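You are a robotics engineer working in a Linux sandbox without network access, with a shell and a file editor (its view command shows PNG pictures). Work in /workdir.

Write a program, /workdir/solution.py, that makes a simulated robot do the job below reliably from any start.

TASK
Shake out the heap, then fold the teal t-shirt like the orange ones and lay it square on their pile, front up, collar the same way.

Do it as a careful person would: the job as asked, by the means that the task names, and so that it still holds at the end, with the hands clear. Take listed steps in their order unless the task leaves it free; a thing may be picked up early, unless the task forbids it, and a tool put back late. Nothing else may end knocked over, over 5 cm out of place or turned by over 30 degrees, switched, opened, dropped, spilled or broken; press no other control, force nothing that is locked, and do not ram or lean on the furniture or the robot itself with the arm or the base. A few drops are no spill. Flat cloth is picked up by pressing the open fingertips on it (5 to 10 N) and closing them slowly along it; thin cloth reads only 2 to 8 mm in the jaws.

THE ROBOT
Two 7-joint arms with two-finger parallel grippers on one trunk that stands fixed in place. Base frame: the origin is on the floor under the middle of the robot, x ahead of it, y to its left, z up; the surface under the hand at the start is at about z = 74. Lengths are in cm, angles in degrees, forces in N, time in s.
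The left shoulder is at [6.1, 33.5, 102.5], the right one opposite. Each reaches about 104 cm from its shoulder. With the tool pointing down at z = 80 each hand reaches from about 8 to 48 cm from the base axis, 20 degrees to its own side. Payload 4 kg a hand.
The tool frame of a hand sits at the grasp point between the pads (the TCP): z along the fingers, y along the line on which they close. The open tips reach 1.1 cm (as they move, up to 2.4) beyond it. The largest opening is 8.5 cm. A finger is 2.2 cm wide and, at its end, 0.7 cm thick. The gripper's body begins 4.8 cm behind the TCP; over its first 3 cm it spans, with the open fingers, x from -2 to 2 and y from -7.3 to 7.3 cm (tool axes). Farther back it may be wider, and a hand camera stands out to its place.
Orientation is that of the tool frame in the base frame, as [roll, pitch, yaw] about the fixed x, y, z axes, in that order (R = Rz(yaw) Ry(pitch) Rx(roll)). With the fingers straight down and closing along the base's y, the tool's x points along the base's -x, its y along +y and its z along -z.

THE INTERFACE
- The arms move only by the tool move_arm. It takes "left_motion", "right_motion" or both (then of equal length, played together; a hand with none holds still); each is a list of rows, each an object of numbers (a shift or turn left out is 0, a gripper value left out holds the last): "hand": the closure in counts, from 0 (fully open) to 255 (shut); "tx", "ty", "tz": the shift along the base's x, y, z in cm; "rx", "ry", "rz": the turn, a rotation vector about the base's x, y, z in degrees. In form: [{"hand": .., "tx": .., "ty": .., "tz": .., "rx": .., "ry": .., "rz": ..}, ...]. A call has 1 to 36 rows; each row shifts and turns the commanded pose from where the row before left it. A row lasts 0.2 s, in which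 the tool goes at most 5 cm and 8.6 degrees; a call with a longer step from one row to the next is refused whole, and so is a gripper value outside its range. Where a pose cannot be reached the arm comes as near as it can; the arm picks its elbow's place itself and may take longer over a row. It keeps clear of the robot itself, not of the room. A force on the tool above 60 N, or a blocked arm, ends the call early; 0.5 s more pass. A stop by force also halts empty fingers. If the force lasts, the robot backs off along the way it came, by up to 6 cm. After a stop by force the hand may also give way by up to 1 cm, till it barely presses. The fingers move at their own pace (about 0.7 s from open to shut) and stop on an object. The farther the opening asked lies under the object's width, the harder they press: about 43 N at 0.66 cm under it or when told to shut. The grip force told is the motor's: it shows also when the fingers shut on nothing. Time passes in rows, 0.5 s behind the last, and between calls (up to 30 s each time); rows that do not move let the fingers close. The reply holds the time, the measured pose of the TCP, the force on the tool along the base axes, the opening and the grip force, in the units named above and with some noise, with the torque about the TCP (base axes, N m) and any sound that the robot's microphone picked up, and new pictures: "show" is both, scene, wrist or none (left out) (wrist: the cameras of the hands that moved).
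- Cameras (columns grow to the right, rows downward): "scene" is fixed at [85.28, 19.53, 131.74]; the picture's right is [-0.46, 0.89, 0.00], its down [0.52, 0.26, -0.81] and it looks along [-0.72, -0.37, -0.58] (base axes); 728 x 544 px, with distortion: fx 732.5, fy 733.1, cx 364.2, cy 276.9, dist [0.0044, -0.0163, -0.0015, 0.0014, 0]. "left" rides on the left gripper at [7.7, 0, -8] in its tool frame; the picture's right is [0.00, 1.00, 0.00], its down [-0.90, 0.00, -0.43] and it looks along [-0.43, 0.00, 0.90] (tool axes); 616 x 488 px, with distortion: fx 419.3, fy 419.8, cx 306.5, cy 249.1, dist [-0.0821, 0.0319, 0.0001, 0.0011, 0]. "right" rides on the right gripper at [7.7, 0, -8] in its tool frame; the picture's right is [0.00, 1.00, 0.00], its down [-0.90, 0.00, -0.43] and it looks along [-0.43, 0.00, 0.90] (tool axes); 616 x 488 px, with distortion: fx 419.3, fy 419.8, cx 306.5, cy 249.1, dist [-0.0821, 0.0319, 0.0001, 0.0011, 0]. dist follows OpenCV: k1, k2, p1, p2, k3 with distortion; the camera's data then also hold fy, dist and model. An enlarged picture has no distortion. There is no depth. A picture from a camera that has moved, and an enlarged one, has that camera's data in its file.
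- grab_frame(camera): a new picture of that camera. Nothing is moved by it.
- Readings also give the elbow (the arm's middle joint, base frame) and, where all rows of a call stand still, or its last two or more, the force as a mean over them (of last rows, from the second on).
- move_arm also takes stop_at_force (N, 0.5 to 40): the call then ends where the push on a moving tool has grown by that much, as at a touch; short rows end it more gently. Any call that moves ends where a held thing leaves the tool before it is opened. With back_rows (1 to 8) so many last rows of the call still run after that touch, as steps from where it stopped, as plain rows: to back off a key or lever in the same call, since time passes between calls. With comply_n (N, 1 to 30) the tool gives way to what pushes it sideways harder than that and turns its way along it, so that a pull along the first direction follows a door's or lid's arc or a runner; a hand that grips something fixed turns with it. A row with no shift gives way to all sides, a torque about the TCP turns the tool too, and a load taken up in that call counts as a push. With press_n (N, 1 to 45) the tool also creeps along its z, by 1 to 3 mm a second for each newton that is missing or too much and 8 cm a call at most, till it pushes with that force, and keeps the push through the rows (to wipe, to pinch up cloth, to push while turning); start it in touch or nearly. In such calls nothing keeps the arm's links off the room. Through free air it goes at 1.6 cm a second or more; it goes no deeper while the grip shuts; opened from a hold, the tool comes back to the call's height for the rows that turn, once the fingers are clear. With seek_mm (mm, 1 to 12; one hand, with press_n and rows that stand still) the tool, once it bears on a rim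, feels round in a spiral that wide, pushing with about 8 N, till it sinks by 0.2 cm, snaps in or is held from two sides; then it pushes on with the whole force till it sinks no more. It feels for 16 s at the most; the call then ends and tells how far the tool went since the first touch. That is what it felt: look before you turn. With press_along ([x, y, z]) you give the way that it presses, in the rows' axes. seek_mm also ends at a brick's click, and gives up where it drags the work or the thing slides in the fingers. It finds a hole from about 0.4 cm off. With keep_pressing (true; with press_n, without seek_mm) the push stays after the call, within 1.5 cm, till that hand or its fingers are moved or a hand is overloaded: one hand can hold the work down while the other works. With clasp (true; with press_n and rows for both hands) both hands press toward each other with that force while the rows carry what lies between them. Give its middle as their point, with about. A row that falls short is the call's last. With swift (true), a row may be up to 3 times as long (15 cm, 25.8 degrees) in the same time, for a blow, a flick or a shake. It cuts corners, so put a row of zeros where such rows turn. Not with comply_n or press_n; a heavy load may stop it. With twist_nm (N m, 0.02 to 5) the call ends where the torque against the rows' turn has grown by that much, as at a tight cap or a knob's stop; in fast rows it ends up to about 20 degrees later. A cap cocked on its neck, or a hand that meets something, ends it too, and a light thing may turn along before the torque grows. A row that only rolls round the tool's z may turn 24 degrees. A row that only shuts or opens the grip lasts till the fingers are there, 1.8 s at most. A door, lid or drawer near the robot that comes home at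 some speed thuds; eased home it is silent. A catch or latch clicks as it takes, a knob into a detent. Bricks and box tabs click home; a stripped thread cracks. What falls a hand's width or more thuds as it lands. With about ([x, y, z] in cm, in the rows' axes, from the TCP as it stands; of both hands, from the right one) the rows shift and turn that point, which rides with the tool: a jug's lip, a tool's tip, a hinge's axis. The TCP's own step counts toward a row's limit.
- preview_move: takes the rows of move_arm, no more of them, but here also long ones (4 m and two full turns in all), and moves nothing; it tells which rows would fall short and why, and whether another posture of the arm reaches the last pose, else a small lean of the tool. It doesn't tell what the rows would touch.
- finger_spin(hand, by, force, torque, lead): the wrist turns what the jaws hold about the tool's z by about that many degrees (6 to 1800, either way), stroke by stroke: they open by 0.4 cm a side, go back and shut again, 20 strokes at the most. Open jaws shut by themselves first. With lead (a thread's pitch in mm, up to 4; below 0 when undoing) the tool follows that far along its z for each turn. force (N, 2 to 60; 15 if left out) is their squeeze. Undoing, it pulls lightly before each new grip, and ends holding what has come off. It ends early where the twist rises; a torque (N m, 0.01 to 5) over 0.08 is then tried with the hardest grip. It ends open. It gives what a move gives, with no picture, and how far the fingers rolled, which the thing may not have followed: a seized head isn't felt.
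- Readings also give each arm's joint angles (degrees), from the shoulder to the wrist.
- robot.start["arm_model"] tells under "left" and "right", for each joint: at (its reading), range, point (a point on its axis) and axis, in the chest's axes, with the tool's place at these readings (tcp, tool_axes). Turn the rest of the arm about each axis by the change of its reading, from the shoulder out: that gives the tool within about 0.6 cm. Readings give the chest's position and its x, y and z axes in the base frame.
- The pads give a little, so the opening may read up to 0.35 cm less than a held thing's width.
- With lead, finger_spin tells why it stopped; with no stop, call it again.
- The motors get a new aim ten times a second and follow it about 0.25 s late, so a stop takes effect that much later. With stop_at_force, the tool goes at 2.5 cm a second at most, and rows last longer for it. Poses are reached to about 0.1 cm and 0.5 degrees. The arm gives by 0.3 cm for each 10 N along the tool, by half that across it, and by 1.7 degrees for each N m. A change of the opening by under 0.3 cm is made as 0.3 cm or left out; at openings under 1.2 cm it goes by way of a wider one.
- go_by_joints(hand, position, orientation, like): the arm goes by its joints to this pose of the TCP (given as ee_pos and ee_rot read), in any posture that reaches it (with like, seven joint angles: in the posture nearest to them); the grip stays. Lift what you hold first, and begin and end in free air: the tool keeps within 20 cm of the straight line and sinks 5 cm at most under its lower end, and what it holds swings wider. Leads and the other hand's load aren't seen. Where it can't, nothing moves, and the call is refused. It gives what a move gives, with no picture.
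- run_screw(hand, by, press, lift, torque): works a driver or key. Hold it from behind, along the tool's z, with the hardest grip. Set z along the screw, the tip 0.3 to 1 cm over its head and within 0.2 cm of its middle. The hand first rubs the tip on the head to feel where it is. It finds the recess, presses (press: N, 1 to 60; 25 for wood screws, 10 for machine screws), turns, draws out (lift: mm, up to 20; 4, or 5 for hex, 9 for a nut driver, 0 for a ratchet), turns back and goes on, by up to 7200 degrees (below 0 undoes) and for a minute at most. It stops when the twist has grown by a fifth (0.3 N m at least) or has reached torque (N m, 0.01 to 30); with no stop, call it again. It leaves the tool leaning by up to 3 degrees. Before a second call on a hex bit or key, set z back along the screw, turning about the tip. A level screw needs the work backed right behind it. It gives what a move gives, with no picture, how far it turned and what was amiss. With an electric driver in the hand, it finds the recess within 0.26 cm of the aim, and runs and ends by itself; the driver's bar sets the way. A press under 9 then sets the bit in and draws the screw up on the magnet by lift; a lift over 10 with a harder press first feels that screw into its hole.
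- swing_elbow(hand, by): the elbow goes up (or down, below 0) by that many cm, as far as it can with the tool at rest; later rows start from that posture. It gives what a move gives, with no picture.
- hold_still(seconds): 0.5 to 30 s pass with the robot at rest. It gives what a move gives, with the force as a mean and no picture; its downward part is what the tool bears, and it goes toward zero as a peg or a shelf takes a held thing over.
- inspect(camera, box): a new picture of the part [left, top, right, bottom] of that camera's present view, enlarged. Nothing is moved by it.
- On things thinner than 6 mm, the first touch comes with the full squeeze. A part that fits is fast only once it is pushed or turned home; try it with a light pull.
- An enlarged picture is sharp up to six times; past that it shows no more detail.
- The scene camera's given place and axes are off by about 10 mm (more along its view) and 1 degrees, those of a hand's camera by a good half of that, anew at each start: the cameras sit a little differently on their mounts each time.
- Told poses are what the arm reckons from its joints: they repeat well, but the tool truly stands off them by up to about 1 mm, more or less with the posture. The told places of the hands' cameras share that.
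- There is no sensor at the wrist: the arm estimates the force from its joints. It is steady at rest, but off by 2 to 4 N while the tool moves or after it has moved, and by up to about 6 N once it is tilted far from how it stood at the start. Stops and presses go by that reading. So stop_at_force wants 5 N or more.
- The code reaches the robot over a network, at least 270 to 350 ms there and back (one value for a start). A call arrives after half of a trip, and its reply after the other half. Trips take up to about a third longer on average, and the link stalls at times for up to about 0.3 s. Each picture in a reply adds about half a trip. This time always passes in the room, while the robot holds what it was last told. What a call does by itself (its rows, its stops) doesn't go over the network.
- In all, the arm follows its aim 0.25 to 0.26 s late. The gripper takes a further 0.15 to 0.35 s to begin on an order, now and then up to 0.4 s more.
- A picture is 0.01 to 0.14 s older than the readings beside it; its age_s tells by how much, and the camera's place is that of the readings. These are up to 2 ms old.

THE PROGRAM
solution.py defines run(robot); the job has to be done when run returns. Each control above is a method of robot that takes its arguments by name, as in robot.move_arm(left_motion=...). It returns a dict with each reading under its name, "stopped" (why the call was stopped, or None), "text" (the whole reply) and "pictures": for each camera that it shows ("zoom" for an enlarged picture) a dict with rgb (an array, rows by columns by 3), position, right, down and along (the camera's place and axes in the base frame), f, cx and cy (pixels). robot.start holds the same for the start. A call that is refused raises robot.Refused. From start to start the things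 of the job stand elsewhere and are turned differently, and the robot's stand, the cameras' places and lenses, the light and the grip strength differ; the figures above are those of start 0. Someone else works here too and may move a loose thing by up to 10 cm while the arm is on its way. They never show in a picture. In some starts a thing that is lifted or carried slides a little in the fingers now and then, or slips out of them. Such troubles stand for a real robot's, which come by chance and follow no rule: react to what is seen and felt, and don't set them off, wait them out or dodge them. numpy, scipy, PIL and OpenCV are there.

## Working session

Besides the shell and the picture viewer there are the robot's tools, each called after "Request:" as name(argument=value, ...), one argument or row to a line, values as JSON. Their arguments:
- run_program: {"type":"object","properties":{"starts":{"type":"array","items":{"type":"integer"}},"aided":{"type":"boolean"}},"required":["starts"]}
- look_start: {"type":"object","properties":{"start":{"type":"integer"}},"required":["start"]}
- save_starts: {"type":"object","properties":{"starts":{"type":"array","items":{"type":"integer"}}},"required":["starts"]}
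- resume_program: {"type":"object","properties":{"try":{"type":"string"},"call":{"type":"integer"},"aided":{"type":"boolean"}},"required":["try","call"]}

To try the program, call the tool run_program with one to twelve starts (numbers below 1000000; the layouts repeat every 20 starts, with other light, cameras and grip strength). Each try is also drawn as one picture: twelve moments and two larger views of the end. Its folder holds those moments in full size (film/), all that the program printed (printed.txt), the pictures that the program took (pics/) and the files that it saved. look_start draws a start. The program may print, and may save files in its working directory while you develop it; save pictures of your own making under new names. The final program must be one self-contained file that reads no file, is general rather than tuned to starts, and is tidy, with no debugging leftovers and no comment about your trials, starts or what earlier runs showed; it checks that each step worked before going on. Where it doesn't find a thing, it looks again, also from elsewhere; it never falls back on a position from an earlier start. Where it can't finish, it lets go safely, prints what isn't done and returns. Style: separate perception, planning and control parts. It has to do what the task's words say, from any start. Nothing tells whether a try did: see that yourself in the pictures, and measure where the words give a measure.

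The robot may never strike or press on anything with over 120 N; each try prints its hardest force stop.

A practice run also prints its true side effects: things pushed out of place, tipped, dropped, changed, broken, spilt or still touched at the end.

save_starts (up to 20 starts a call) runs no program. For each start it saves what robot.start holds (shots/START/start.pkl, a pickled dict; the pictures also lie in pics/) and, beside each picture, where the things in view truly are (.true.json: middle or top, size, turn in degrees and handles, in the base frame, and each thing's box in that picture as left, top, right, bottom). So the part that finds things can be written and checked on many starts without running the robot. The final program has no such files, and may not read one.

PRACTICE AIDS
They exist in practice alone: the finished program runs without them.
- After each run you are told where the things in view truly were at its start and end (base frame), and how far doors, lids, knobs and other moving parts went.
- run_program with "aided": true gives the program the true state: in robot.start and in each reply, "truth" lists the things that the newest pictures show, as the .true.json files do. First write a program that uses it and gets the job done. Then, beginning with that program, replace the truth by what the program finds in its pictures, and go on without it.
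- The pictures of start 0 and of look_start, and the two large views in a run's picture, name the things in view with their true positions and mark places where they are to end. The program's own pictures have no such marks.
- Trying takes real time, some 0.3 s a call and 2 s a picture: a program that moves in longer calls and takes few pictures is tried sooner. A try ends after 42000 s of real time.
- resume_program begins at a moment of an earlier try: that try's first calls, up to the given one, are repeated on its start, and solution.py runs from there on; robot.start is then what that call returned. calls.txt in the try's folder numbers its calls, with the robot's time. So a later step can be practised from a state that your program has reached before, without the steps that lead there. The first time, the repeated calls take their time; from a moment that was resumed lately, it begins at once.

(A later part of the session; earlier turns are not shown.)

```bash
cd /workdir; ls; wc -l src/* dev/*.py; cat src/a_head.py src/b_perception.py
```

```text
__pycache__
dev
pics
runs
shots
solution.py
src
start0
   87 src/a_head.py
  472 src/b_perception.py
  147 src/c_arms.py
  179 src/d_handlings.py
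  144 src/e_control.py
  163 src/f_task.py
   64 dev/base.py
   40 dev/calib.py
   38 dev/common.py
   14 dev/e1.py
   53 dev/e2.py
   56 dev/e3.py
   39 dev/flow.py
   65 dev/k1.py
   36 dev/kin.py
   18 dev/layouts.py
   10 dev/lib.py
   16 dev/lib2.py
   49 dev/mock.py
   10 dev/mont.py
   17 dev/t_fit.py
   24 dev/t_per.py
   15 dev/t_place.py
   36 dev/t_plan.py
   19 dev/t_reach.py
   13 dev/t_tub.py
   52 dev/tail.py
   12 dev/variant.py
   27 dev/vis.py
 1915 total
"""Shake out a heaped t-shirt, fold it like the ones on the pile and lay it on them.

The shirt is hung up and shaken, spread face down, folded at both sides and then
in half, and carried to the pile. Each step is chosen from fresh pictures of the
two hand cameras, so a step that went wrong is seen and done again.
Lengths are in cm and angles in degrees, in the robot's base frame.
"""
from dataclasses import dataclass
from itertools import permutations, product

import cv2
import numpy as np
from scipy.optimize import least_squares
from scipy.spatial import cKDTree
from scipy.spatial.transform import Rotation

SIDES = ("left", "right")
OUTWARD = {"left": 1.0, "right": -1.0}
TABLE_Z = 74.0


# ----------------------------------------------------------------------------
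# Plane geometry
# ----------------------------------------------------------------------------

def unit(v):
    v = np.asarray(v, float)
    return v / (np.linalg.norm(v, axis=-1, keepdims=True) + 1e-9)


def heading(v):
    return float(np.degrees(np.arctan2(v[1], v[0])))


def direction(angle):
    return np.array([np.cos(np.radians(angle)), np.sin(np.radians(angle))])


def leftward(v):
    """The vector(s) turned a quarter turn counter-clockwise."""
    v = np.asarray(v, float)
    return np.stack([-v[..., 1], v[..., 0]], axis=-1)


def wrap(angle, half=180.0):
    return (angle + half) % (2 * half) - half


def distance(a, b):
    return np.linalg.norm(np.asarray(a, float) - b, axis=-1)


@dataclass
class Frame:
    """A place and a heading on the table."""
    origin: np.ndarray
    angle: float

    @property
    def axes(self):
        ahead = direction(self.angle)
        return np.array([ahead, leftward(ahead)])

    def to_world(self, points):
        return self.origin + np.asarray(points, float) @ self.axes

    def to_local(self, points):
        return (np.asarray(points, float) - self.origin) @ self.axes.T


def resample(polygon, step):
    """Evenly spaced points round a closed polygon, with their outward normals."""
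    ring = np.vstack([polygon, polygon[:1]]).astype(float)
    if cv2.contourArea(ring.astype(np.float32), oriented=True) < 0:
        ring = ring[::-1]
    along = np.r_[0, np.cumsum(distance(ring[1:], ring[:-1]))]

    def at(s):
        return np.column_stack([np.interp(s % along[-1], along, ring[:, k]) for k in (0, 1)])

    s = np.linspace(0, along[-1], max(8, round(along[-1] / step)), endpoint=False)
    return at(s), -leftward(unit(at(s + 0.6) - at(s - 0.6)))


def rectangle(length, width):
    return np.array([[1, 1], [-1, 1], [-1, -1], [1, -1]]) * [length / 2, width / 2]


# ----------------------------------------------------------------------------
# Perception: cameras
# ----------------------------------------------------------------------------

CELL = 0.2
MAP_ORIGIN = np.array([10.0, -70.0])
MAP_SHAPE = (500, 750)
MAP_POINTS = MAP_ORIGIN + CELL * np.indices(MAP_SHAPE, np.float32).transpose(1, 2, 0)


def camera_axes(picture):
    return np.column_stack([picture["right"], picture["down"], picture["along"]])


def project(picture, points):
    """Pixel column and row of points in a picture; far off it for points out of view."""
    local = (points - picture["position"]).astype(np.float32) @ camera_axes(picture).astype(np.float32)
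    depth = np.maximum(local[..., 2], 0.01)
    x, y = local[..., 0] / depth, local[..., 1] / depth
    r2 = np.minimum(x * x + y * y, 2.0)
    k1, k2, p1, p2, k3 = (float(k) for k in picture["dist"])
    gain = 1 + r2 * (k1 + r2 * (k2 + r2 * k3))
    column = picture["f"] * (x * gain + 2 * p1 * x * y + p2 * (r2 + 2 * x * x)) + picture["cx"]
    row = picture["fy"] * (y * gain + p1 * (r2 + 2 * y * y) + 2 * p2 * x * y) + picture["cy"]
    return np.where(r2 < 2.0, column, -99).astype(np.float32), row.astype(np.float32)


def pixel_rays(picture, pixels):
    """Unit rays through pixels, in the camera's own axes."""
    lens = np.array([[picture["f"], 0, picture["cx"]], [0, picture["fy"], picture["cy"]], [0, 0, 1]])
    flat = cv2.undistortPoints(np.array(pixels, float).reshape(-1, 1, 2), lens, np.array(picture["dist"], float))
    return unit(np.column_stack([flat.reshape(-1, 2), np.ones(len(flat))]))


def remounted(picture, mount):
    """The picture with its camera shifted and turned by a mount correction."""
    axes = camera_axes(picture)
    turned = axes @ Rotation.from_rotvec(mount[3:], degrees=True).as_matrix()
    return dict(picture, position=picture["position"] + axes @ mount[:3],
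                right=turned[:, 0], down=turned[:, 1], along=turned[:, 2])


def finger_zone(picture):
    """The two lower corners of a hand camera's picture, where the open fingers show."""
    height, width = picture["rgb"].shape[:2]
    zone = np.zeros((height, width), np.uint8)
    corner = np.array([[0, 0.70], [0.12, 0.58], [0.33, 0.58], [0.34, 0.80], [0.27, 1], [0, 1]])
    for outline in (corner, [1, 0] + corner * [-1, 1]):
        cv2.fillPoly(zone, [np.round(outline * [width, height]).astype(np.int32)], 1)
    return zone > 0


def match_features(pictures):
    """Pairs of rays to the same spot: both pictures' indices and both rays."""
    sift = cv2.SIFT_create(900, contrastThreshold=0.008)
    found = []
    for index, picture in enumerate(pictures):
        grey = cv2.GaussianBlur(cv2.cvtColor(picture["rgb"], cv2.COLOR_RGB2GRAY), (0, 0), 0.7)
        spots, looks = sift.detectAndCompute(grey, np.uint8(~finger_zone(picture)))
        if len(spots) > 10:
            found.append((index, pixel_rays(picture, [spot.pt for spot in spots]), looks))
    pairs = []
    for n, (i, rays_i, looks_i) in enumerate(found):
        for j, rays_j, looks_j in found[:n]:
            for best, second in cv2.BFMatcher().knnMatch(looks_i, looks_j, k=2):
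                if best.distance < 0.75 * second.distance:
                    pairs.append((i, j, rays_i[best.queryIdx], rays_j[best.trainIdx]))
    return [np.array(column) for column in zip(*pairs)]


def calibrate_mounts(shots):
    """Mount corrections of both hand cameras that make rays to the same spots meet.

    Returns None if the (side, picture) shots don't agree on enough spots.
    """
    matches = match_features([picture for _, picture in shots])
    if not matches:
        return None
    i, j, rays_i, rays_j = matches

    def misses(x):
        mounts = dict(zip(SIDES, x.reshape(2, 6)))
        pictures = [remounted(picture, mounts[side]) for side, picture in shots]
        places = np.array([picture["position"] for picture in pictures])
        axes = np.array([camera_axes(picture) for picture in pictures])
        a, b = np.einsum("nij,nj->ni", axes[i], rays_i), np.einsum("nij,nj->ni", axes[j], rays_j)
        base, normal = places[j] - places[i], np.cross(a, b)
        spread = np.linalg.norm(normal, axis=1) + 1e-9
        reach = np.sum(np.cross(base, b) * normal, axis=1) / spread ** 2
        pixels = 300 * np.sum(base * normal, axis=1) / spread / (np.abs(reach) + 1)
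        height = places[i, 2] + reach * a[:, 2] - TABLE_Z
        return pixels, (spread > 0.12) & (height > -6) & (height < 16)

    x = np.zeros(12)
    for gate in (25.0, 4.0, 1.5):
        pixels, usable = misses(x)
        keep = usable & (np.abs(pixels) < gate)
        x = least_squares(lambda v: np.r_[misses(v)[0][keep], v / 1.2], x, loss="soft_l1", f_scale=gate / 4).x
    if keep.sum() < 100 or np.abs(x).max() > 3:
        return None
    return dict(zip(SIDES, x.reshape(2, 6)))


# ----------------------------------------------------------------------------
# Perception: the table seen from above
# ----------------------------------------------------------------------------

def balanced_colours(rgb):
    """Red, green and blue planes with the colour cast of the grey table taken out."""
    image = cv2.GaussianBlur(rgb, (0, 0), 0.8).astype(np.float32) + 4
    sample = image[::4, ::4].reshape(-1, 3)
    grey = sample[(sample.max(1) < 1.4 * sample.min(1)) & (sample[:, 1] > 70) & (sample.max(1) < 250)]
    if len(grey) > 200:
        cast = np.median(grey, axis=0)
        image *= cast.mean() / cast
    return image.transpose(2, 0, 1)


class Overhead:
    """Hand camera pictures of one moment, projected onto level planes."""

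    def __init__(self, pictures):
        self.pictures = list(pictures)
        self.layers = [self._classify(picture) for picture in self.pictures]
        self._maps = {}

    @staticmethod
    def _classify(picture):
        r, g, b = balanced_colours(picture["rgb"])
        layers = {
            "teal": (g > 1.3 * r) & (b < 1.22 * g) & (b > 0.72 * g) & (g > 22),
            "yellow": (g > 0.78 * r) & (g > 1.75 * b) & (r > 0.85 * g) & (g > 80),
            "orange": (r > 1.42 * g) & (r > 2.0 * b) & (r > 45),
            "warm": (r > 1.12 * g) & (r > 1.5 * b) & (r > 60),
        }
        layers["seen"] = ~finger_zone(picture) | layers["teal"] | layers["yellow"] | layers["warm"]
        layers = {name: layer.astype(np.float32) for name, layer in layers.items()}
        layers["shade"] = np.log(r + g + b)
        return layers

    def planes(self, name, height):
        """One layer of every picture, as it falls on the plane so high above the table."""
        if height not in self._maps:
            points = np.dstack([MAP_POINTS, np.full(MAP_SHAPE, TABLE_Z + height, np.float32)])
            self._maps[height] = [project(picture, points) for picture in self.pictures]
        return np.array([cv2.remap(layers[name], *pixels, cv2.INTER_LINEAR)
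                         for layers, pixels in zip(self.layers, self._maps[height])])

    def seen(self, height):
        return self.planes("seen", height) > 0.99

    def mask(self, names, height):
        """Where every camera that sees the spot finds one of these colours."""
        seen = self.seen(height)
        found = sum(self.planes(name, height) for name in names) > 0.5
        return (found | ~seen).all(axis=0) & found.any(axis=0)

    def ridges(self, height):
        """How much brighter than their surroundings thin lines on a plane are."""
        seen = np.array([cv2.erode(np.uint8(plane), np.ones((9, 9), np.uint8)) for plane in self.seen(height)])
        disc = cv2.getStructuringElement(cv2.MORPH_ELLIPSE, (11, 11))
        lines = [cv2.morphologyEx(cv2.GaussianBlur(shade, (0, 0), 1.0), cv2.MORPH_TOPHAT, disc)
                 for shade in self.planes("shade", height)]
        return (lines * seen).max(axis=0)


def cells(points):
    index = np.round((np.asarray(points) - MAP_ORIGIN) / CELL).astype(int)
    return np.clip(index[..., 0], 0, MAP_SHAPE[0] - 1), np.clip(index[..., 1], 0, MAP_SHAPE[1] - 1)


def painted(*polygons):
    mask = np.zeros(MAP_SHAPE, np.uint8)
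    for polygon in polygons:
        corners = np.round(8 * (polygon - MAP_ORIGIN)[:, ::-1] / CELL).astype(np.int32)
        cv2.fillPoly(mask, [corners], 1, shift=3)
    return mask > 0


@dataclass
class Patch:
    """The largest connected piece of a mask, with its holes filled."""
    mask: np.ndarray
    outline: np.ndarray
    normals: np.ndarray

    @classmethod
    def largest(cls, mask, least_area):
        mask = cv2.morphologyEx(np.uint8(mask), cv2.MORPH_CLOSE, np.ones((3, 3), np.uint8))
        mask = cv2.morphologyEx(mask, cv2.MORPH_OPEN, np.ones((3, 3), np.uint8))
        contours, _ = cv2.findContours(mask, cv2.RETR_EXTERNAL, cv2.CHAIN_APPROX_NONE)
        contour = max(contours, key=cv2.contourArea, default=None)
        if contour is None or cv2.contourArea(contour) * CELL ** 2 < least_area:
            return None
        polygon = MAP_ORIGIN + CELL * contour[:, 0, ::-1]
        return cls(painted(polygon), *resample(polygon, 0.4))

    @property
    def area(self):
        return self.mask.sum() * CELL ** 2

    @property
    def points(self):
        return MAP_POINTS[self.mask].astype(float)

    @property
    def centre(self):
        return self.points.mean(axis=0)


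def find_cloth(view, height=0.4):
    """The teal shirt; its yellow print counts as part of it."""
    teal = view.mask(["teal"], height)
    near = cv2.dilate(np.uint8(teal), np.ones((15, 15), np.uint8)) > 0
    return Patch.largest(teal | (view.mask(["teal", "yellow"], height) & near), 60)


def find_print(view, patch, height):
    """The middle of the yellow print on a patch, or None if little of it shows."""
    yellow = Patch.largest(view.mask(["yellow"], height) & patch.mask, 4)
    return None if yellow is None else yellow.centre


def find_table_edge(view):
    """x of the table's near edge: the farthest line across with the robot's dark foot before it."""
    shade, seen = view.planes("shade", 0.0), view.seen(0.0)
    rise = np.where(seen[:, 4:] & seen[:, :-4], shade[:, 4:] - shade[:, :-4], 0).max(axis=0)
    across = np.abs(MAP_POINTS[0, :, 1]) < 14
    x = MAP_POINTS[2:-2, 0, 0]
    found = x[((rise[:, across] > 0.25).mean(axis=1) > 0.75) & (x < 38)]
    return float(found[-1]) - 0.3 if len(found) else None


@dataclass
class Box:
    """A rectangle on the table, and how high the thing on it is."""
    frame: Frame
    size: np.ndarray
    height: float = 0.0

    @classmethod
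    def around(cls, points, height=0.0):
        """The smallest box round points, headed along its length."""
        centre, size, angle = cv2.minAreaRect(np.float32(points))
        return cls(Frame(np.array(centre), angle + 90 * (size[1] > size[0])), np.array(sorted(size)[::-1]), height)

    @property
    def corners(self):
        return self.frame.to_world(rectangle(*self.size))

    def gap(self, xy, height=0.0):
        """Distance of points from the box; below zero inside it."""
        level = np.abs(self.frame.to_local(xy)) - self.size / 2
        beyond = np.dstack(np.broadcast_arrays(level[..., 0], level[..., 1], height - self.height))
        gaps = np.linalg.norm(np.maximum(beyond, 0), axis=-1) + np.minimum(beyond.max(axis=-1), 0)
        return gaps.reshape(level.shape[:-1])


TUB_SIZE, TUB_HEIGHT = np.array([32.0, 20.0]), 8.5


def find_tub(view):
    """The tub, from the straight parts of its bright rim; None if no rim is found."""
    ridges = np.clip(view.ridges(TUB_HEIGHT) / 0.05 - 0.3, 0, 1)
    ridges = cv2.GaussianBlur(ridges, (0, 0), 1.5)
    rim = resample(rectangle(*(TUB_SIZE - 0.8)), 1.2)[0]
    rim = rim[distance(np.abs(rim), np.abs(rim).max(axis=0)) > 3]
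    centres = np.stack(np.meshgrid(np.arange(40, 86, 0.6), np.arange(-58, -14, 0.6)), axis=-1).reshape(-1, 2)
    best, place = 0.0, None
    for angle in np.arange(-60, 61, 2.0):
        score = ridges[cells(centres[:, None] + Frame(np.zeros(2), angle).to_world(rim))].mean(axis=1)
        if score.max() > best:
            best, place = score.max(), Frame(centres[score.argmax()], angle)
    return Box(place, TUB_SIZE, TUB_HEIGHT) if best > 0.3 else None


PILE_HEIGHT, BOARD_HEIGHT = 4.8, 0.9
FOLDED_SIZE = np.array([22.9, 18.9])


def find_coloured(view, colour, height):
    """What shows of the board ("warm") or the pile ("orange") on the plane of its top."""
    return Patch.largest(view.mask([colour, "yellow"], height) & (MAP_POINTS[..., 0] > 15), 80)


def folded_shirt(view, patch, height):
    """Box of a folded shirt, headed from its print to its collar; None if no print shows."""
    box, sun = Box.around(patch.outline, height), find_print(view, patch, height)
    if sun is None:
        return None
    toward = heading(box.frame.origin - sun)
    quarters = round(wrap(toward - box.frame.angle) / 90)
    return Box(Frame(box.frame.origin, wrap(box.frame.angle + 90 * quarters)), np.roll(box.size, quarters), height)


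def find_pile(view):
    """The top shirt of the orange pile; None if not all of it shows."""
    top = find_coloured(view, "orange", PILE_HEIGHT - 0.8)
    pile = top and folded_shirt(view, top, PILE_HEIGHT)
    return pile if pile and np.abs(pile.size - FOLDED_SIZE).max() < 2.5 else None


class Room:
    """What stands round the work place, as last seen."""

    def __init__(self, table_edge):
        self.table_edge = table_edge
        self.things = {}

    def update(self, view):
        tub = find_tub(view)
        if tub:
            self.things["tub"] = tub
        for colour, height in (("warm", BOARD_HEIGHT), ("orange", PILE_HEIGHT)):
            patch, known = find_coloured(view, colour, height), self.things.get(colour)
            if patch and (known is None or np.mean(known.gap(patch.outline) > 1.2) > 0.1):
                self.things[colour] = Box.around(patch.outline, height)

    @property
    def wall(self):
        """The y that the table surely reaches to on the right."""
        return min(-43.0, self.things["tub"].corners[:, 1].min()) if "tub" in self.things else -43.0

    def clearance(self, balls, without=()):
        """Free room round each ball (x, y, height above the table, radius)."""
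        gaps = [box.gap(balls[..., :2], balls[..., 2]) for name, box in self.things.items() if name not in without]
        return np.min([*gaps, balls[..., 1] - self.wall], axis=0) - balls[..., 3]


# ----------------------------------------------------------------------------
# Perception: the shirt's shape
# ----------------------------------------------------------------------------

# The flat shirt in its own frame: from the collar's tips down to the hem, and sideways.
SHIRT_LENGTH, HALF_WIDTH = 44.0, 16.0
HALF_OUTLINE = np.array([[1.7, 0], [1.3, 3.2], [0, 5.4], [1.2, 6.6], [4.6, 13.1], [10.5, 24.7],
                         [19.6, 20.4], [18.6, HALF_WIDTH], [SHIRT_LENGTH, HALF_WIDTH]])
SHIRT_OUTLINE = np.vstack([HALF_OUTLINE, HALF_OUTLINE[:0:-1] * [1, -1]])
SHIRT_POINTS, SHIRT_NORMALS = resample(SHIRT_OUTLINE, 0.8)
TELLING = np.where(SHIRT_POINTS[:, 0] < 4.6, 1.6, 1.0)
CUFF = np.array([14.6, 22.75])
HEM_CORNER = HALF_OUTLINE[-1]


def mirrored(point, flank):
    """A point of the shirt on its flank +1 or -1."""
    return np.asarray(point, float) * [1, flank]


def edge_point(cloth, near, outward, span):
    """Where the line through a point leaves the cloth, if within span of that point."""
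    line = near + np.arange(span, -span, -0.1)[:, None] * direction(outward)
    inside = cloth.mask[cells(line)]
    return None if inside[0] or not inside.any() else line[inside.argmax()]


def find_tips(cloth):
    """Points that stick out of the cloth, with the heading in which they do; farthest out first."""
    reach = distance(cloth.outline, cloth.centre)
    tips = []
    for index in np.argsort(-reach):
        tip = cloth.outline[index]
        if all(distance(tip, other) > 6 for other, _ in tips):
            tips.append(tip_at(cloth, tip))
    return tips


def tip_at(cloth, point):
    """The nearest point of the cloth's outline and the heading in which it sticks out."""
    tip, points = cloth.outline[distance(cloth.outline, point).argmin()], cloth.points
    return tip, heading(tip - points[distance(points, tip) < 4].mean(axis=0))


def find_hem_corners(cloth):
    """Square corners between two long straight edges, as tips; the cleanest first."""
    ring = cloth.outline
    legs = [np.stack([np.roll(ring, way * steps, axis=0) - ring for steps in range(4, 37, 4)]) for way in (1, -1)]
    ways = [unit(leg[-1]) for leg in legs]
    crooked = np.max([np.abs(np.sum(leg * leftward(way), axis=-1)).max(axis=0) for leg, way in zip(legs, ways)], axis=0)
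    skew = np.abs(np.sum(ways[0] * ways[1], axis=1))
    convex = np.sum((ways[0] + ways[1]) * cloth.normals, axis=1) < 0
    corners = []
    for index in np.argsort(crooked + skew):
        if convex[index] and crooked[index] < 0.8 and skew[index] < 0.25:
            if all(distance(ring[index], other) > 6 for other, _ in corners):
                corners.append(tip_at(cloth, ring[index]))
    return corners


def find_ends(cloth):
    """The two tips of the cloth that lie farthest apart."""
    apart = distance(cloth.outline[:, None], cloth.outline)
    return [tip_at(cloth, cloth.outline[index]) for index in np.unravel_index(apart.argmax(), apart.shape)]


class ShirtFit:
    """The flat shirt's outline laid over the part of the cloth's outline that it matches."""

    def __init__(self, cloth, frame):
        self.cloth, self.frame = cloth, frame
        self.tree = cKDTree(np.hstack([cloth.outline, 1.5 * cloth.normals]))
        for reach in (2.0, 1.4, 1.0, 0.8, 0.8):
            self.frame = self._aligned(self.frame, TELLING, reach)
        self.gaps = self._nearest(self.frame)[0]
        self.covered = (painted(self.frame.to_world(SHIRT_OUTLINE)) & cloth.mask).sum() * CELL ** 2
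        self.score = 0.8 * np.exp(-(self.gaps / 1.1) ** 2) @ TELLING + 0.04 * self.covered

    def _nearest(self, frame):
        return self.tree.query(np.hstack([frame.to_world(SHIRT_POINTS), 1.5 * SHIRT_NORMALS @ frame.axes]))

    def _aligned(self, frame, weights, reach):
        gaps, index = self._nearest(frame)
        points, normals = frame.to_world(SHIRT_POINTS), self.cloth.normals[index]
        weights = weights * np.exp(-(gaps / reach) ** 2) + 1e-9
        pivot = np.average(points, axis=0, weights=weights)
        rows = np.column_stack([normals, np.sum(leftward(points - pivot) * normals, axis=1)])
        errors = np.sum((self.cloth.outline[index] - points) * normals, axis=1)
        step = np.linalg.solve((rows.T * weights) @ rows + np.diag([0.3, 0.3, 30]), (rows.T * weights) @ errors)
        turn = Frame(pivot + step[:2], np.degrees(step[2]))
        return Frame(turn.to_world(frame.origin - pivot), wrap(frame.angle + turn.angle))

    def near(self, spot, radius):
        """The frame that fits best round one spot of the shirt, and the share that matches there."""
        nearness = distance(SHIRT_POINTS, spot) / radius
        frame = self.frame
        for reach in (2.0, 1.2, 0.8):
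            frame = self._aligned(frame, np.exp(-(nearness / 1.6) ** 2), reach)
        return frame, float(np.mean(self._nearest(frame)[0][nearness < 1] < 0.9))

    @property
    def flat(self):
        """Whether the whole outline is that of the shirt lying open."""
        return np.mean(self.gaps < 1.6) > 0.93 and self.cloth.area - self.covered < 60

    def flank(self, flank):
        """Edge points at the cuff and by the hem of one flank and how well it shows, or None."""
        outward = self.frame.angle + 90 * flank
        frame, cuff_share = self.near(mirrored(CUFF, flank), 9)
        cuff = edge_point(self.cloth, frame.to_world(mirrored(CUFF, flank)), outward, 2.5)
        frame, hem_share = self.near(mirrored(HEM_CORNER - [6, 0], flank), 12)
        seam = [edge_point(self.cloth, frame.to_world([down, flank * HALF_WIDTH]), outward, 2.5)
                for down in np.arange(SHIRT_LENGTH - 0.5, 33, -0.5)]
        hems = [upper for lower, upper in zip(seam, seam[3:]) if lower is not None and upper is not None]
        if cuff is None or not hems or cuff_share < 0.55 or self.score < 88:
            return None
        return np.array([cuff, hems[0]]), cuff_share + hem_share

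    @classmethod
    def best(cls, cloth):
        """Try the outline at all places along the cloth's own, and keep the best."""
        tree = cKDTree(np.hstack([cloth.outline, 2.5 * cloth.normals]))
        points, normals = SHIRT_POINTS[::4], SHIRT_NORMALS[::4]
        frames = []
        for i, j in product(range(0, len(cloth.outline), 5), range(0, len(points), 2)):
            frame = Frame(np.zeros(2), heading(cloth.normals[i]) - heading(normals[j]))
            frames.append(Frame(cloth.outline[i] - frame.to_world(points[j]), frame.angle))
        laid = np.array([np.hstack([f.to_world(points), 2.5 * normals @ f.axes]) for f in frames])
        gaps = tree.query(laid, distance_upper_bound=4.0)[0]
        starts = []
        for index in np.argsort(-np.exp(-(gaps / 2.0) ** 2) @ TELLING[::4])[:200]:
            frame = frames[index]
            if all(distance(frame.origin, f.origin) > 3 or abs(wrap(frame.angle - f.angle)) > 12 for f in starts):
                starts.append(frame)
        return max((cls(cloth, frame) for frame in starts[:20]), key=lambda fit: fit.score)


def fold_edge(fit, flank):
    """How far out a folded flank's edge lies, from the shoulder down to the hem."""
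    points = fit.frame.to_local(fit.cloth.outline)
    bands = [points[np.abs(points[:, 0] - down) < 2, 1] * flank for down in np.arange(7, SHIRT_LENGTH - 1, 3.5)]
    return np.array([band.max(initial=0) for band in bands])
```

```bash
cd /workdir; cat src/c_arms.py src/d_handlings.py
```

```text
# ----------------------------------------------------------------------------
# Planning: from fingertip tracks to poses of the hands
# ----------------------------------------------------------------------------
# A waypoint is (x, y, fingertip height, heading of the closing line, wished lean x and y).
# A pose is (x, y, z of the TCP, yaw of the hand's camera, lean x and y); the lean is
# the angle by which the fingers point along x and y instead of straight down.

SHOULDERS = {side: np.array([6.0, 33.5 * OUTWARD[side], 102.5]) for side in SIDES}
UPPER_ARM, FOREARM, HAND, FINGERTIP = 42.1, 31.4, 31.0, 2.3
FULLY_OPEN, RELEASE_OPENING = 8.5, 3.0
LEAN_CHANGES = np.array(list(product(np.arange(-70, 71, 2.0), repeat=2)))

LOOK_POSES = {side: np.array([47, 15 * OUTWARD[side], 126, 0, 25, 0.0]) for side in SIDES}
REST_POSES = {side: np.array([44, 31 * OUTWARD[side], 124, 0, 20, 0.0]) for side in SIDES}


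def waypoint(xy, height, across, lean=(0, 0)):
    return np.array([*xy, height, across, *lean], float)


def tilting(lean):
    lean = np.asarray(lean)
    return Rotation.from_rotvec(np.stack([lean[..., 1], -lean[..., 0], 0 * lean[..., 0]], axis=-1), degrees=True)


def rotation_of(pose):
    return tilting(pose[4:]) * Rotation.from_euler("xz", [180, pose[3]], degrees=True)


def pose_of(position, angles, yaw_near):
    """The pose for a TCP reading, with its yaw taken nearest to yaw_near."""
    rotation = Rotation.from_euler("xyz", angles, degrees=True)
    fingers = rotation.apply([0, 0, 1])
    lean = np.degrees(np.arccos(np.clip(-fingers[2], -1, 1))) * unit(fingers[:2])
    yaw = heading((tilting(lean).inv() * rotation).apply([1, 0, 0]))
    return np.array([*position, yaw_near + wrap(yaw - yaw_near), *lean])


def reaching(side, point, pinching):
    """The pose for a waypoint that leans as little more than wished as the arm needs, or None.

    A pinch leans about its closing line if it can, so that both fingertips touch.
    """
    leans = point[4:] + LEAN_CHANGES
    fingers = tilting(leans).apply([0, 0, -1])
    tcp = np.array([*point[:2], TABLE_Z + point[2]]) - FINGERTIP * fingers
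    wrist = tcp - HAND * fingers - SHOULDERS[side]
    span = np.linalg.norm(wrist, axis=1)
    along = (span ** 2 + UPPER_ARM ** 2 - FOREARM ** 2) / (2 * span)
    raised = unit([0, 0, 1] - unit(wrist) * unit(wrist)[:, 2:])
    elbow = along[:, None] * unit(wrist) + np.sqrt(np.maximum(UPPER_ARM ** 2 - along ** 2, 0))[:, None] * raised
    bend = np.degrees(np.arccos(np.clip(np.sum(unit(wrist - elbow) * fingers, axis=1), -1, 1)))
    cost = np.sum(LEAN_CHANGES ** 2, axis=1) + 8 * pinching * (LEAN_CHANGES @ direction(point[3])) ** 2
    cost[(span > 71) | (span < 27) | (bend > 104) | (np.linalg.norm(leans, axis=1) > 70)] = np.inf
    best = cost.argmin()
    return np.array([*tcp[best], point[3], *leans[best]]) if np.isfinite(cost[best]) else None


def gripper_balls(pose, opening):
    """Balls (x, y, height above the table, radius) that cover a gripper and its camera."""
    finger = [[0, opening / 2 + 0.1, 1.4, 0.9], [0, opening / 2 + 1.0, -1.8, 1.3],
              [0, 3.9 + 0.2 * opening, -6.0, 1.7], [7.7, 3.3, -8.5, 2.2]]
    balls = np.array([*finger, *(np.array(finger) * [1, -1, 1, 1]), [7.7, 0, -8.5, 2.2], [0, 0, -11, 4.2]])
    return np.column_stack([pose[:3] + rotation_of(pose).apply(balls[:, :3]) - [0, 0, TABLE_Z], balls[:, 3]])


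@dataclass
class Handling:
    """One piece of work on the cloth: a track of waypoints for each hand that takes part.

    A track begins where the hand pinches. The hand opens before the last two waypoints.
    """
    name: str
    tracks: np.ndarray
    opening: float = 4.2
    thickness: float = 0.4
    shake_at: int = None
    onto: tuple = ()


@dataclass
class Plan:
    """A handling with a hand and its poses chosen for each track."""
    handling: Handling
    poses: dict

    def step(self, index):
        return {side: poses[index] for side, poses in self.poses.items()}

    def steps(self, start, stop=None):
        return [self.step(index) for index in range(self.handling.tracks.shape[1])[start:stop]]

    def above(self, height):
        """The poses so high over the pinch."""
        return {side: pose + [0, 0, height, 0, 0, 0] for side, pose in self.step(0).items()}


def track_poses(side, track, handling, room):
    """Cost and poses of each way round in which a hand can follow a track freely."""
    poses = [reaching(side, point, index == 0) for index, point in enumerate(track)]
    if any(pose is None for pose in poses):
        return
    poses = np.array(poses)
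    if abs(poses[0, 4:] @ direction(track[0, 3]) - track[0, 4:] @ direction(track[0, 3])) > 12:
        return
    bearings = np.array([heading(pose - np.pad(SHOULDERS[side], (0, 3))) for pose in poses])
    openings = [handling.opening] + [0.5] * (len(track) - 4) + [RELEASE_OPENING] * 3
    for turn in (-450, -270, -90, 90, 270, 450):
        turned = poses + [0, 0, 0, turn, 0, 0]
        wrist_roll = OUTWARD[side] * (turned[:, 3] - bearings)
        if wrist_roll.min() < -165 or wrist_roll.max() > 158:
            continue
        way = [(turned[0] + [0, 0, height, 0, 0, 0], handling.opening) for height in (0, 3, 6)]
        for start, end, opening in zip(turned, turned[1:], openings[1:]):
            way += [(pose, opening) for pose in np.linspace(start, end, 4)[1:] if pose[2] < TABLE_Z + 16]
        balls = np.array([gripper_balls(pose, opening) for pose, opening in way])
        if room.clearance(balls, handling.onto).min() > 0.3 and balls[0, [0, 4], 0].min() > room.table_edge + 0.4:
            yield np.abs(wrist_roll).max() / 10 + np.abs(poses[:, 4:] - track[:, 4:]).max(axis=0).sum(), turned


def plans_for(handling, room):
    """The ways in which the hands can do a handling without crossing, easiest first."""
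    found = []
    for sides in permutations(SIDES, len(handling.tracks)):
        if len(sides) == 2:
            apart = unit((handling.tracks[0] - handling.tracks[1])[:, :2]) * OUTWARD[sides[0]]
            if apart[:, 1].min() < -0.45:
                continue
        choices = [list(track_poses(side, track, handling, room)) for side, track in zip(sides, handling.tracks)]
        for choice in product(*choices):
            costs, poses = zip(*choice)
            found.append((sum(costs), Plan(handling, dict(zip(sides, poses)))))
    return [plan for _, plan in sorted(found, key=lambda item: item[0])]


def passage(start, end):
    """Steps from one pair of poses to another, on which the hands go round each other."""
    end = {**start, **end}
    middle = {side: (start[side] + end[side]) / 2 for side in SIDES}
    apart = (middle["left"] - middle["right"])[:2]
    spacing = max(distance(poses["left"][:2], poses["right"][:2]) for poses in (start, end))
    widening = max(0.0, spacing + 4 - np.linalg.norm(apart)) / 2 if spacing < 45 else 0.0
    for side in SIDES:
        middle[side][:2] += OUTWARD[side] * widening * unit(apart)
    return [middle, end]


# ----------------------------------------------------------------------------
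# Planning: what the fingertips do with the cloth
# ----------------------------------------------------------------------------

OPENING = 4.2           # of the jaws as they come down astride an edge
OUTSIDE = 0.8           # from that edge to the outer finger
TIP_OPENING = 3.4       # the same for a tip, where less cloth is to be caught
SWEEP = 1.5             # the opening hand goes on by this much, so that the edge falls flat
FOLD_LEAN = 35.0
FOLD_LOOP = 0.5         # a fold's outer edge lies this far inside its mirror line
HANG_HEIGHT = 60.0


def pinch_at(edge, outward, opening=OPENING, lean=(0, 0)):
    """The waypoint at which open jaws stand astride an edge."""
    return waypoint(edge - (opening / 2 - OUTSIDE) * direction(outward), 0, outward, lean)


def letting_go(point, way, sweep):
    """The waypoints on which an opened hand leaves the cloth that it laid along way."""
    return [point + [*(sweep * way), 0.2, 0, 0, 0], point + [*(sweep * way), 12, 0, 0, 0]]


def footprint(outline, pinches):
    """Balls that cover a cloth's outline and the grippers at its (edge, outward) pinches."""
    balls = [[*point, 1.6, 0.0] for point in resample(outline, 2.5)[0]]
    for edge, outward in pinches:
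        xy = pinch_at(np.array(edge), outward)[:2]
        balls += list(gripper_balls(np.array([*xy, TABLE_Z + FINGERTIP, outward + 90, 0, 0]), OPENING)[[0, 1, 2, 4, 5, 6]])
    return np.array(balls)


def roomiest(room, balls, angles):
    """The frame near the robot in which a footprint keeps clearest of everything."""
    places = np.array(list(product(np.arange(0, 13.0), np.arange(-36, 12.0))))
    best, place = -np.inf, None
    for angle in angles:
        turned = Frame(np.zeros(2), angle).to_world(balls[:, :2])
        origins = places + [room.table_edge + 2.5 - turned[:, 0].min(), 0]
        laid = np.dstack([origins[:, None] + turned, np.broadcast_to(balls[:, 2:], (len(origins), len(balls), 2))])
        crowding = np.log(np.exp(-room.clearance(laid) / 1.5).sum(axis=1) + 0.1)
        score = -1.5 * crowding - 0.25 * places[:, 0]
        if score.max() > best:
            best, place = score.max(), Frame(origins[score.argmax()], angle)
    return place


def draping(depth, level=0.0):
    """Distance still to go and height, as cloth that hangs so deep is laid down on a level."""
    return [(depth + 3, depth + 9 + level), (depth + 1, depth + level), (depth - 8, depth - 5 + level),
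            (8, 12 + level), (2, 3.5 + level), (0, 1.0 + level)]


def lay_tracks(pinches, centre, turn, way, profile, slack=0.0):
    """Tracks that lift two pinched points, turn them together and lay the cloth along way."""
    pinches = np.array(pinches)
    start = pinches[:, :2].mean(axis=0)
    spread = pinches[:, :2] - start
    spread -= slack / 2 * unit(spread)
    hanging, top = centre - profile[0][0] * way, profile[0][1]
    course = [(start + share * (hanging - start), share * turn, height)
              for share, height in ((0, pinches[0, 2] + 7), (0.3, 0.6 * top), (0.65, 0.9 * top))]
    course += [(centre - ahead * way, turn, height) for ahead, height in profile]
    return [[pinch] + [waypoint(Frame(place, angle).to_world(offset), height, pinch[3] + angle)
                       for place, angle, height in course] for pinch, offset in zip(pinches, spread)]


def turns_to(angle):
    """Both ways of turning by an angle, the shorter first."""
    return [wrap(angle), wrap(angle) - 360 * np.sign(wrap(angle))]


def hang_and_trail(room, tips, thickness):
    """Hang the cloth from a tip, shake it and trail it on the table, so that its lowest tip lies free."""
    length = 52.0
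    trail = np.array([[0, 1], [25, 8], [length + 3, 5], [length + 3, -5], [25, -8], [0, -1]])
    place = roomiest(room, footprint(trail, [((0, 0), 180), ((length, 0), 0)]), (30, 40, 50))
    way = -direction(place.angle)
    for tip, outward in tips:
        pinch = pinch_at(tip, outward)
        across = outward + wrap(heading(way) - outward, 90)
        track = [pinch, pinch + [0, 0, 14, 0, 0, 0], waypoint(place.origin - 38 * way, HANG_HEIGHT, across)]
        track += [waypoint(place.origin - ahead * way, height, across)
                  for ahead, height in ((length + 3, length - 4), (9, 14), (2, 2.0))]
        yield Handling("shake out", np.array([track + letting_go(track[-1], way, SWEEP)]),
                       thickness=thickness, shake_at=2)


def stretch_and_lay(room, ends):
    """Lift two far ends, shake the cloth between them and lay it toward the robot."""
    half, depth = distance(ends[0][0], ends[1][0]) / 2, 29.0
    shape = np.array([[0, half], [16, half - 3], [depth, 10], [depth, -10], [16, 3 - half], [0, -half]])
    place = roomiest(room, footprint(shape, [((0, half), 90), ((0, -half), -90)]), (-20, -10, 0, 10))
    pinches = [pinch_at(tip, outward, TIP_OPENING) for tip, outward in ends]
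    turn = wrap(place.angle + 90 - heading(pinches[0] - pinches[1]), 90)
    way = -direction(place.angle)
    profile = [(depth + 3, depth + 18)] + draping(depth)[1:]
    tracks = lay_tracks(pinches, place.origin, turn, way, profile, slack=TIP_OPENING)
    tracks = [track + letting_go(track[-1], direction(track[-1][3]), SWEEP) for track in tracks]
    yield Handling("stretch", np.array(tracks), TIP_OPENING, thickness=1.0, shake_at=4)


def shirt_place(room):
    """Where the open shirt is to lie, collar toward the robot, with room to fold it."""
    pinches = [(mirrored(spot, flank), 90 * flank) for spot in (CUFF, HEM_CORNER - [2, 0]) for flank in (1, -1)]
    return roomiest(room, footprint(SHIRT_OUTLINE, pinches), np.arange(-12, 21, 4.0))


def lay_by_flank(room, edges, flank, flip):
    """Lift the shirt by the cuff and the hem of one flank and lay it open, flipped or not."""
    place, target = shirt_place(room), -flank if flip else flank
    along = heading(edges[1] - edges[0])
    pinches = [pinch_at(edge, along + 90 * flank) for edge in edges]
    cuff, hem = place.to_world([mirrored(CUFF, target), mirrored(HEM_CORNER - [2, 0], target)])
    way = target * leftward(unit(hem - cuff))
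    centre = cuff + unit(hem - cuff) * distance(*edges) / 2 - (OPENING - OUTSIDE) * way
    for turn in turns_to(heading(hem - cuff) - along):
        tracks = lay_tracks(pinches, centre, turn, way, draping(44.0))
        tracks = [track + letting_go(track[-1], way, SWEEP) for track in tracks]
        yield Handling("lay open", np.array(tracks), thickness=0.7)


def fold_track(edge, outward, crease, pull, opening, level, lean, sweep):
    """Pinch an edge, pull the cloth out by pull and turn the edge over a crease so far inside it."""
    pinch, out = pinch_at(edge, outward, opening), direction(outward)
    radius = crease - (opening - OUTSIDE)
    middle = pinch[:2] + (pull - radius) * out
    track = [pinch, waypoint(middle + radius * out, 0.8, outward)]
    for angle in (45, 90, 135, 180):
        along, up = direction(angle)
        height = max(0.7 * radius, level + 0.8) * up if angle < 100 else level + max(0.7 * radius - level, 0.8) * up
        track.append(waypoint(middle + radius * along * out, height, outward, lean * min(angle / 135, 1) * out))
    return track + letting_go(track[-1], -out, sweep)


def fold_flank(frame, edges, flank, half_width, pull):
    """Turn one flank, sleeve and all, over onto the shirt's back."""
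    creases = flank * frame.to_local(edges)[:, 1] - half_width - FOLD_LOOP
    tracks = [fold_track(edge, frame.angle + 90 * flank, crease, pull, OPENING, 1.9, FOLD_LEAN, 3.5)
              for edge, crease in zip(edges, creases)]
    return Handling("fold a flank", np.array(tracks))


def fold_in_half(fit):
    """Turn the shoulders over onto the hem."""
    middle = (fold_edge(fit, 1).mean() - fold_edge(fit, -1).mean()) / 2
    hem = edge_point(fit.cloth, fit.frame.to_world([SHIRT_LENGTH, middle]), fit.frame.angle, 4)
    for half_spacing in (7.2, 7.8):
        edges = [edge_point(fit.cloth, fit.frame.to_world([2, middle + flank * half_spacing]), fit.frame.angle + 180, 4)
                 for flank in (1, -1)]
        if hem is None or any(edge is None for edge in edges):
            return
        creases = fit.frame.to_local(hem)[0] / 2 - fit.frame.to_local(edges)[:, 0]
        tracks = [fold_track(edge, fit.frame.angle + 180, crease, 0, 5.2, 2.2, 0, 4.5) for edge, crease in zip(edges, creases)]
        yield Handling("fold in half", np.array(tracks), 5.2, thickness=1.0)


def carry_to_pile(cloth, packet, pile):
    """Lift the folded shirt by its fold and drape it on the pile, collar end first."""
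    opening, outward, way = 5.2, packet.frame.angle + 180, -direction(pile.frame.angle)
    bite = opening - OUTSIDE
    for half_spacing in (6.8, 7.6):
        edges = [edge_point(cloth, packet.frame.to_world([-packet.size[0] / 2, flank * half_spacing]), outward, 4)
                 for flank in (1, -1)]
        if any(edge is None for edge in edges):
            return
        pinches = [pinch_at(edge, outward, opening) + [0, 0, packet.height - FOLDED_HEIGHT, 0, 0, 0] for edge in edges]
        centre = pile.frame.origin + (packet.size[0] / 2 - bite) * way
        depth, level = packet.size[0] - bite, pile.height + 0.8
        profile = [(depth + 4, depth + level + 6), (depth + 2, depth + level), (depth - 5, depth + level - 4),
                   (2, level + 3.5), (0, level + 1.0)]
        tracks = lay_tracks(pinches, centre, wrap(pile.frame.angle - packet.frame.angle), way, profile)
        tracks = [track + letting_go(track[-1], way, 3.5) for track in tracks]
        yield Handling("carry to the pile", np.array(tracks), opening, thickness=2.2, onto=("orange",))


FOLDED_HEIGHT = 2.0
```

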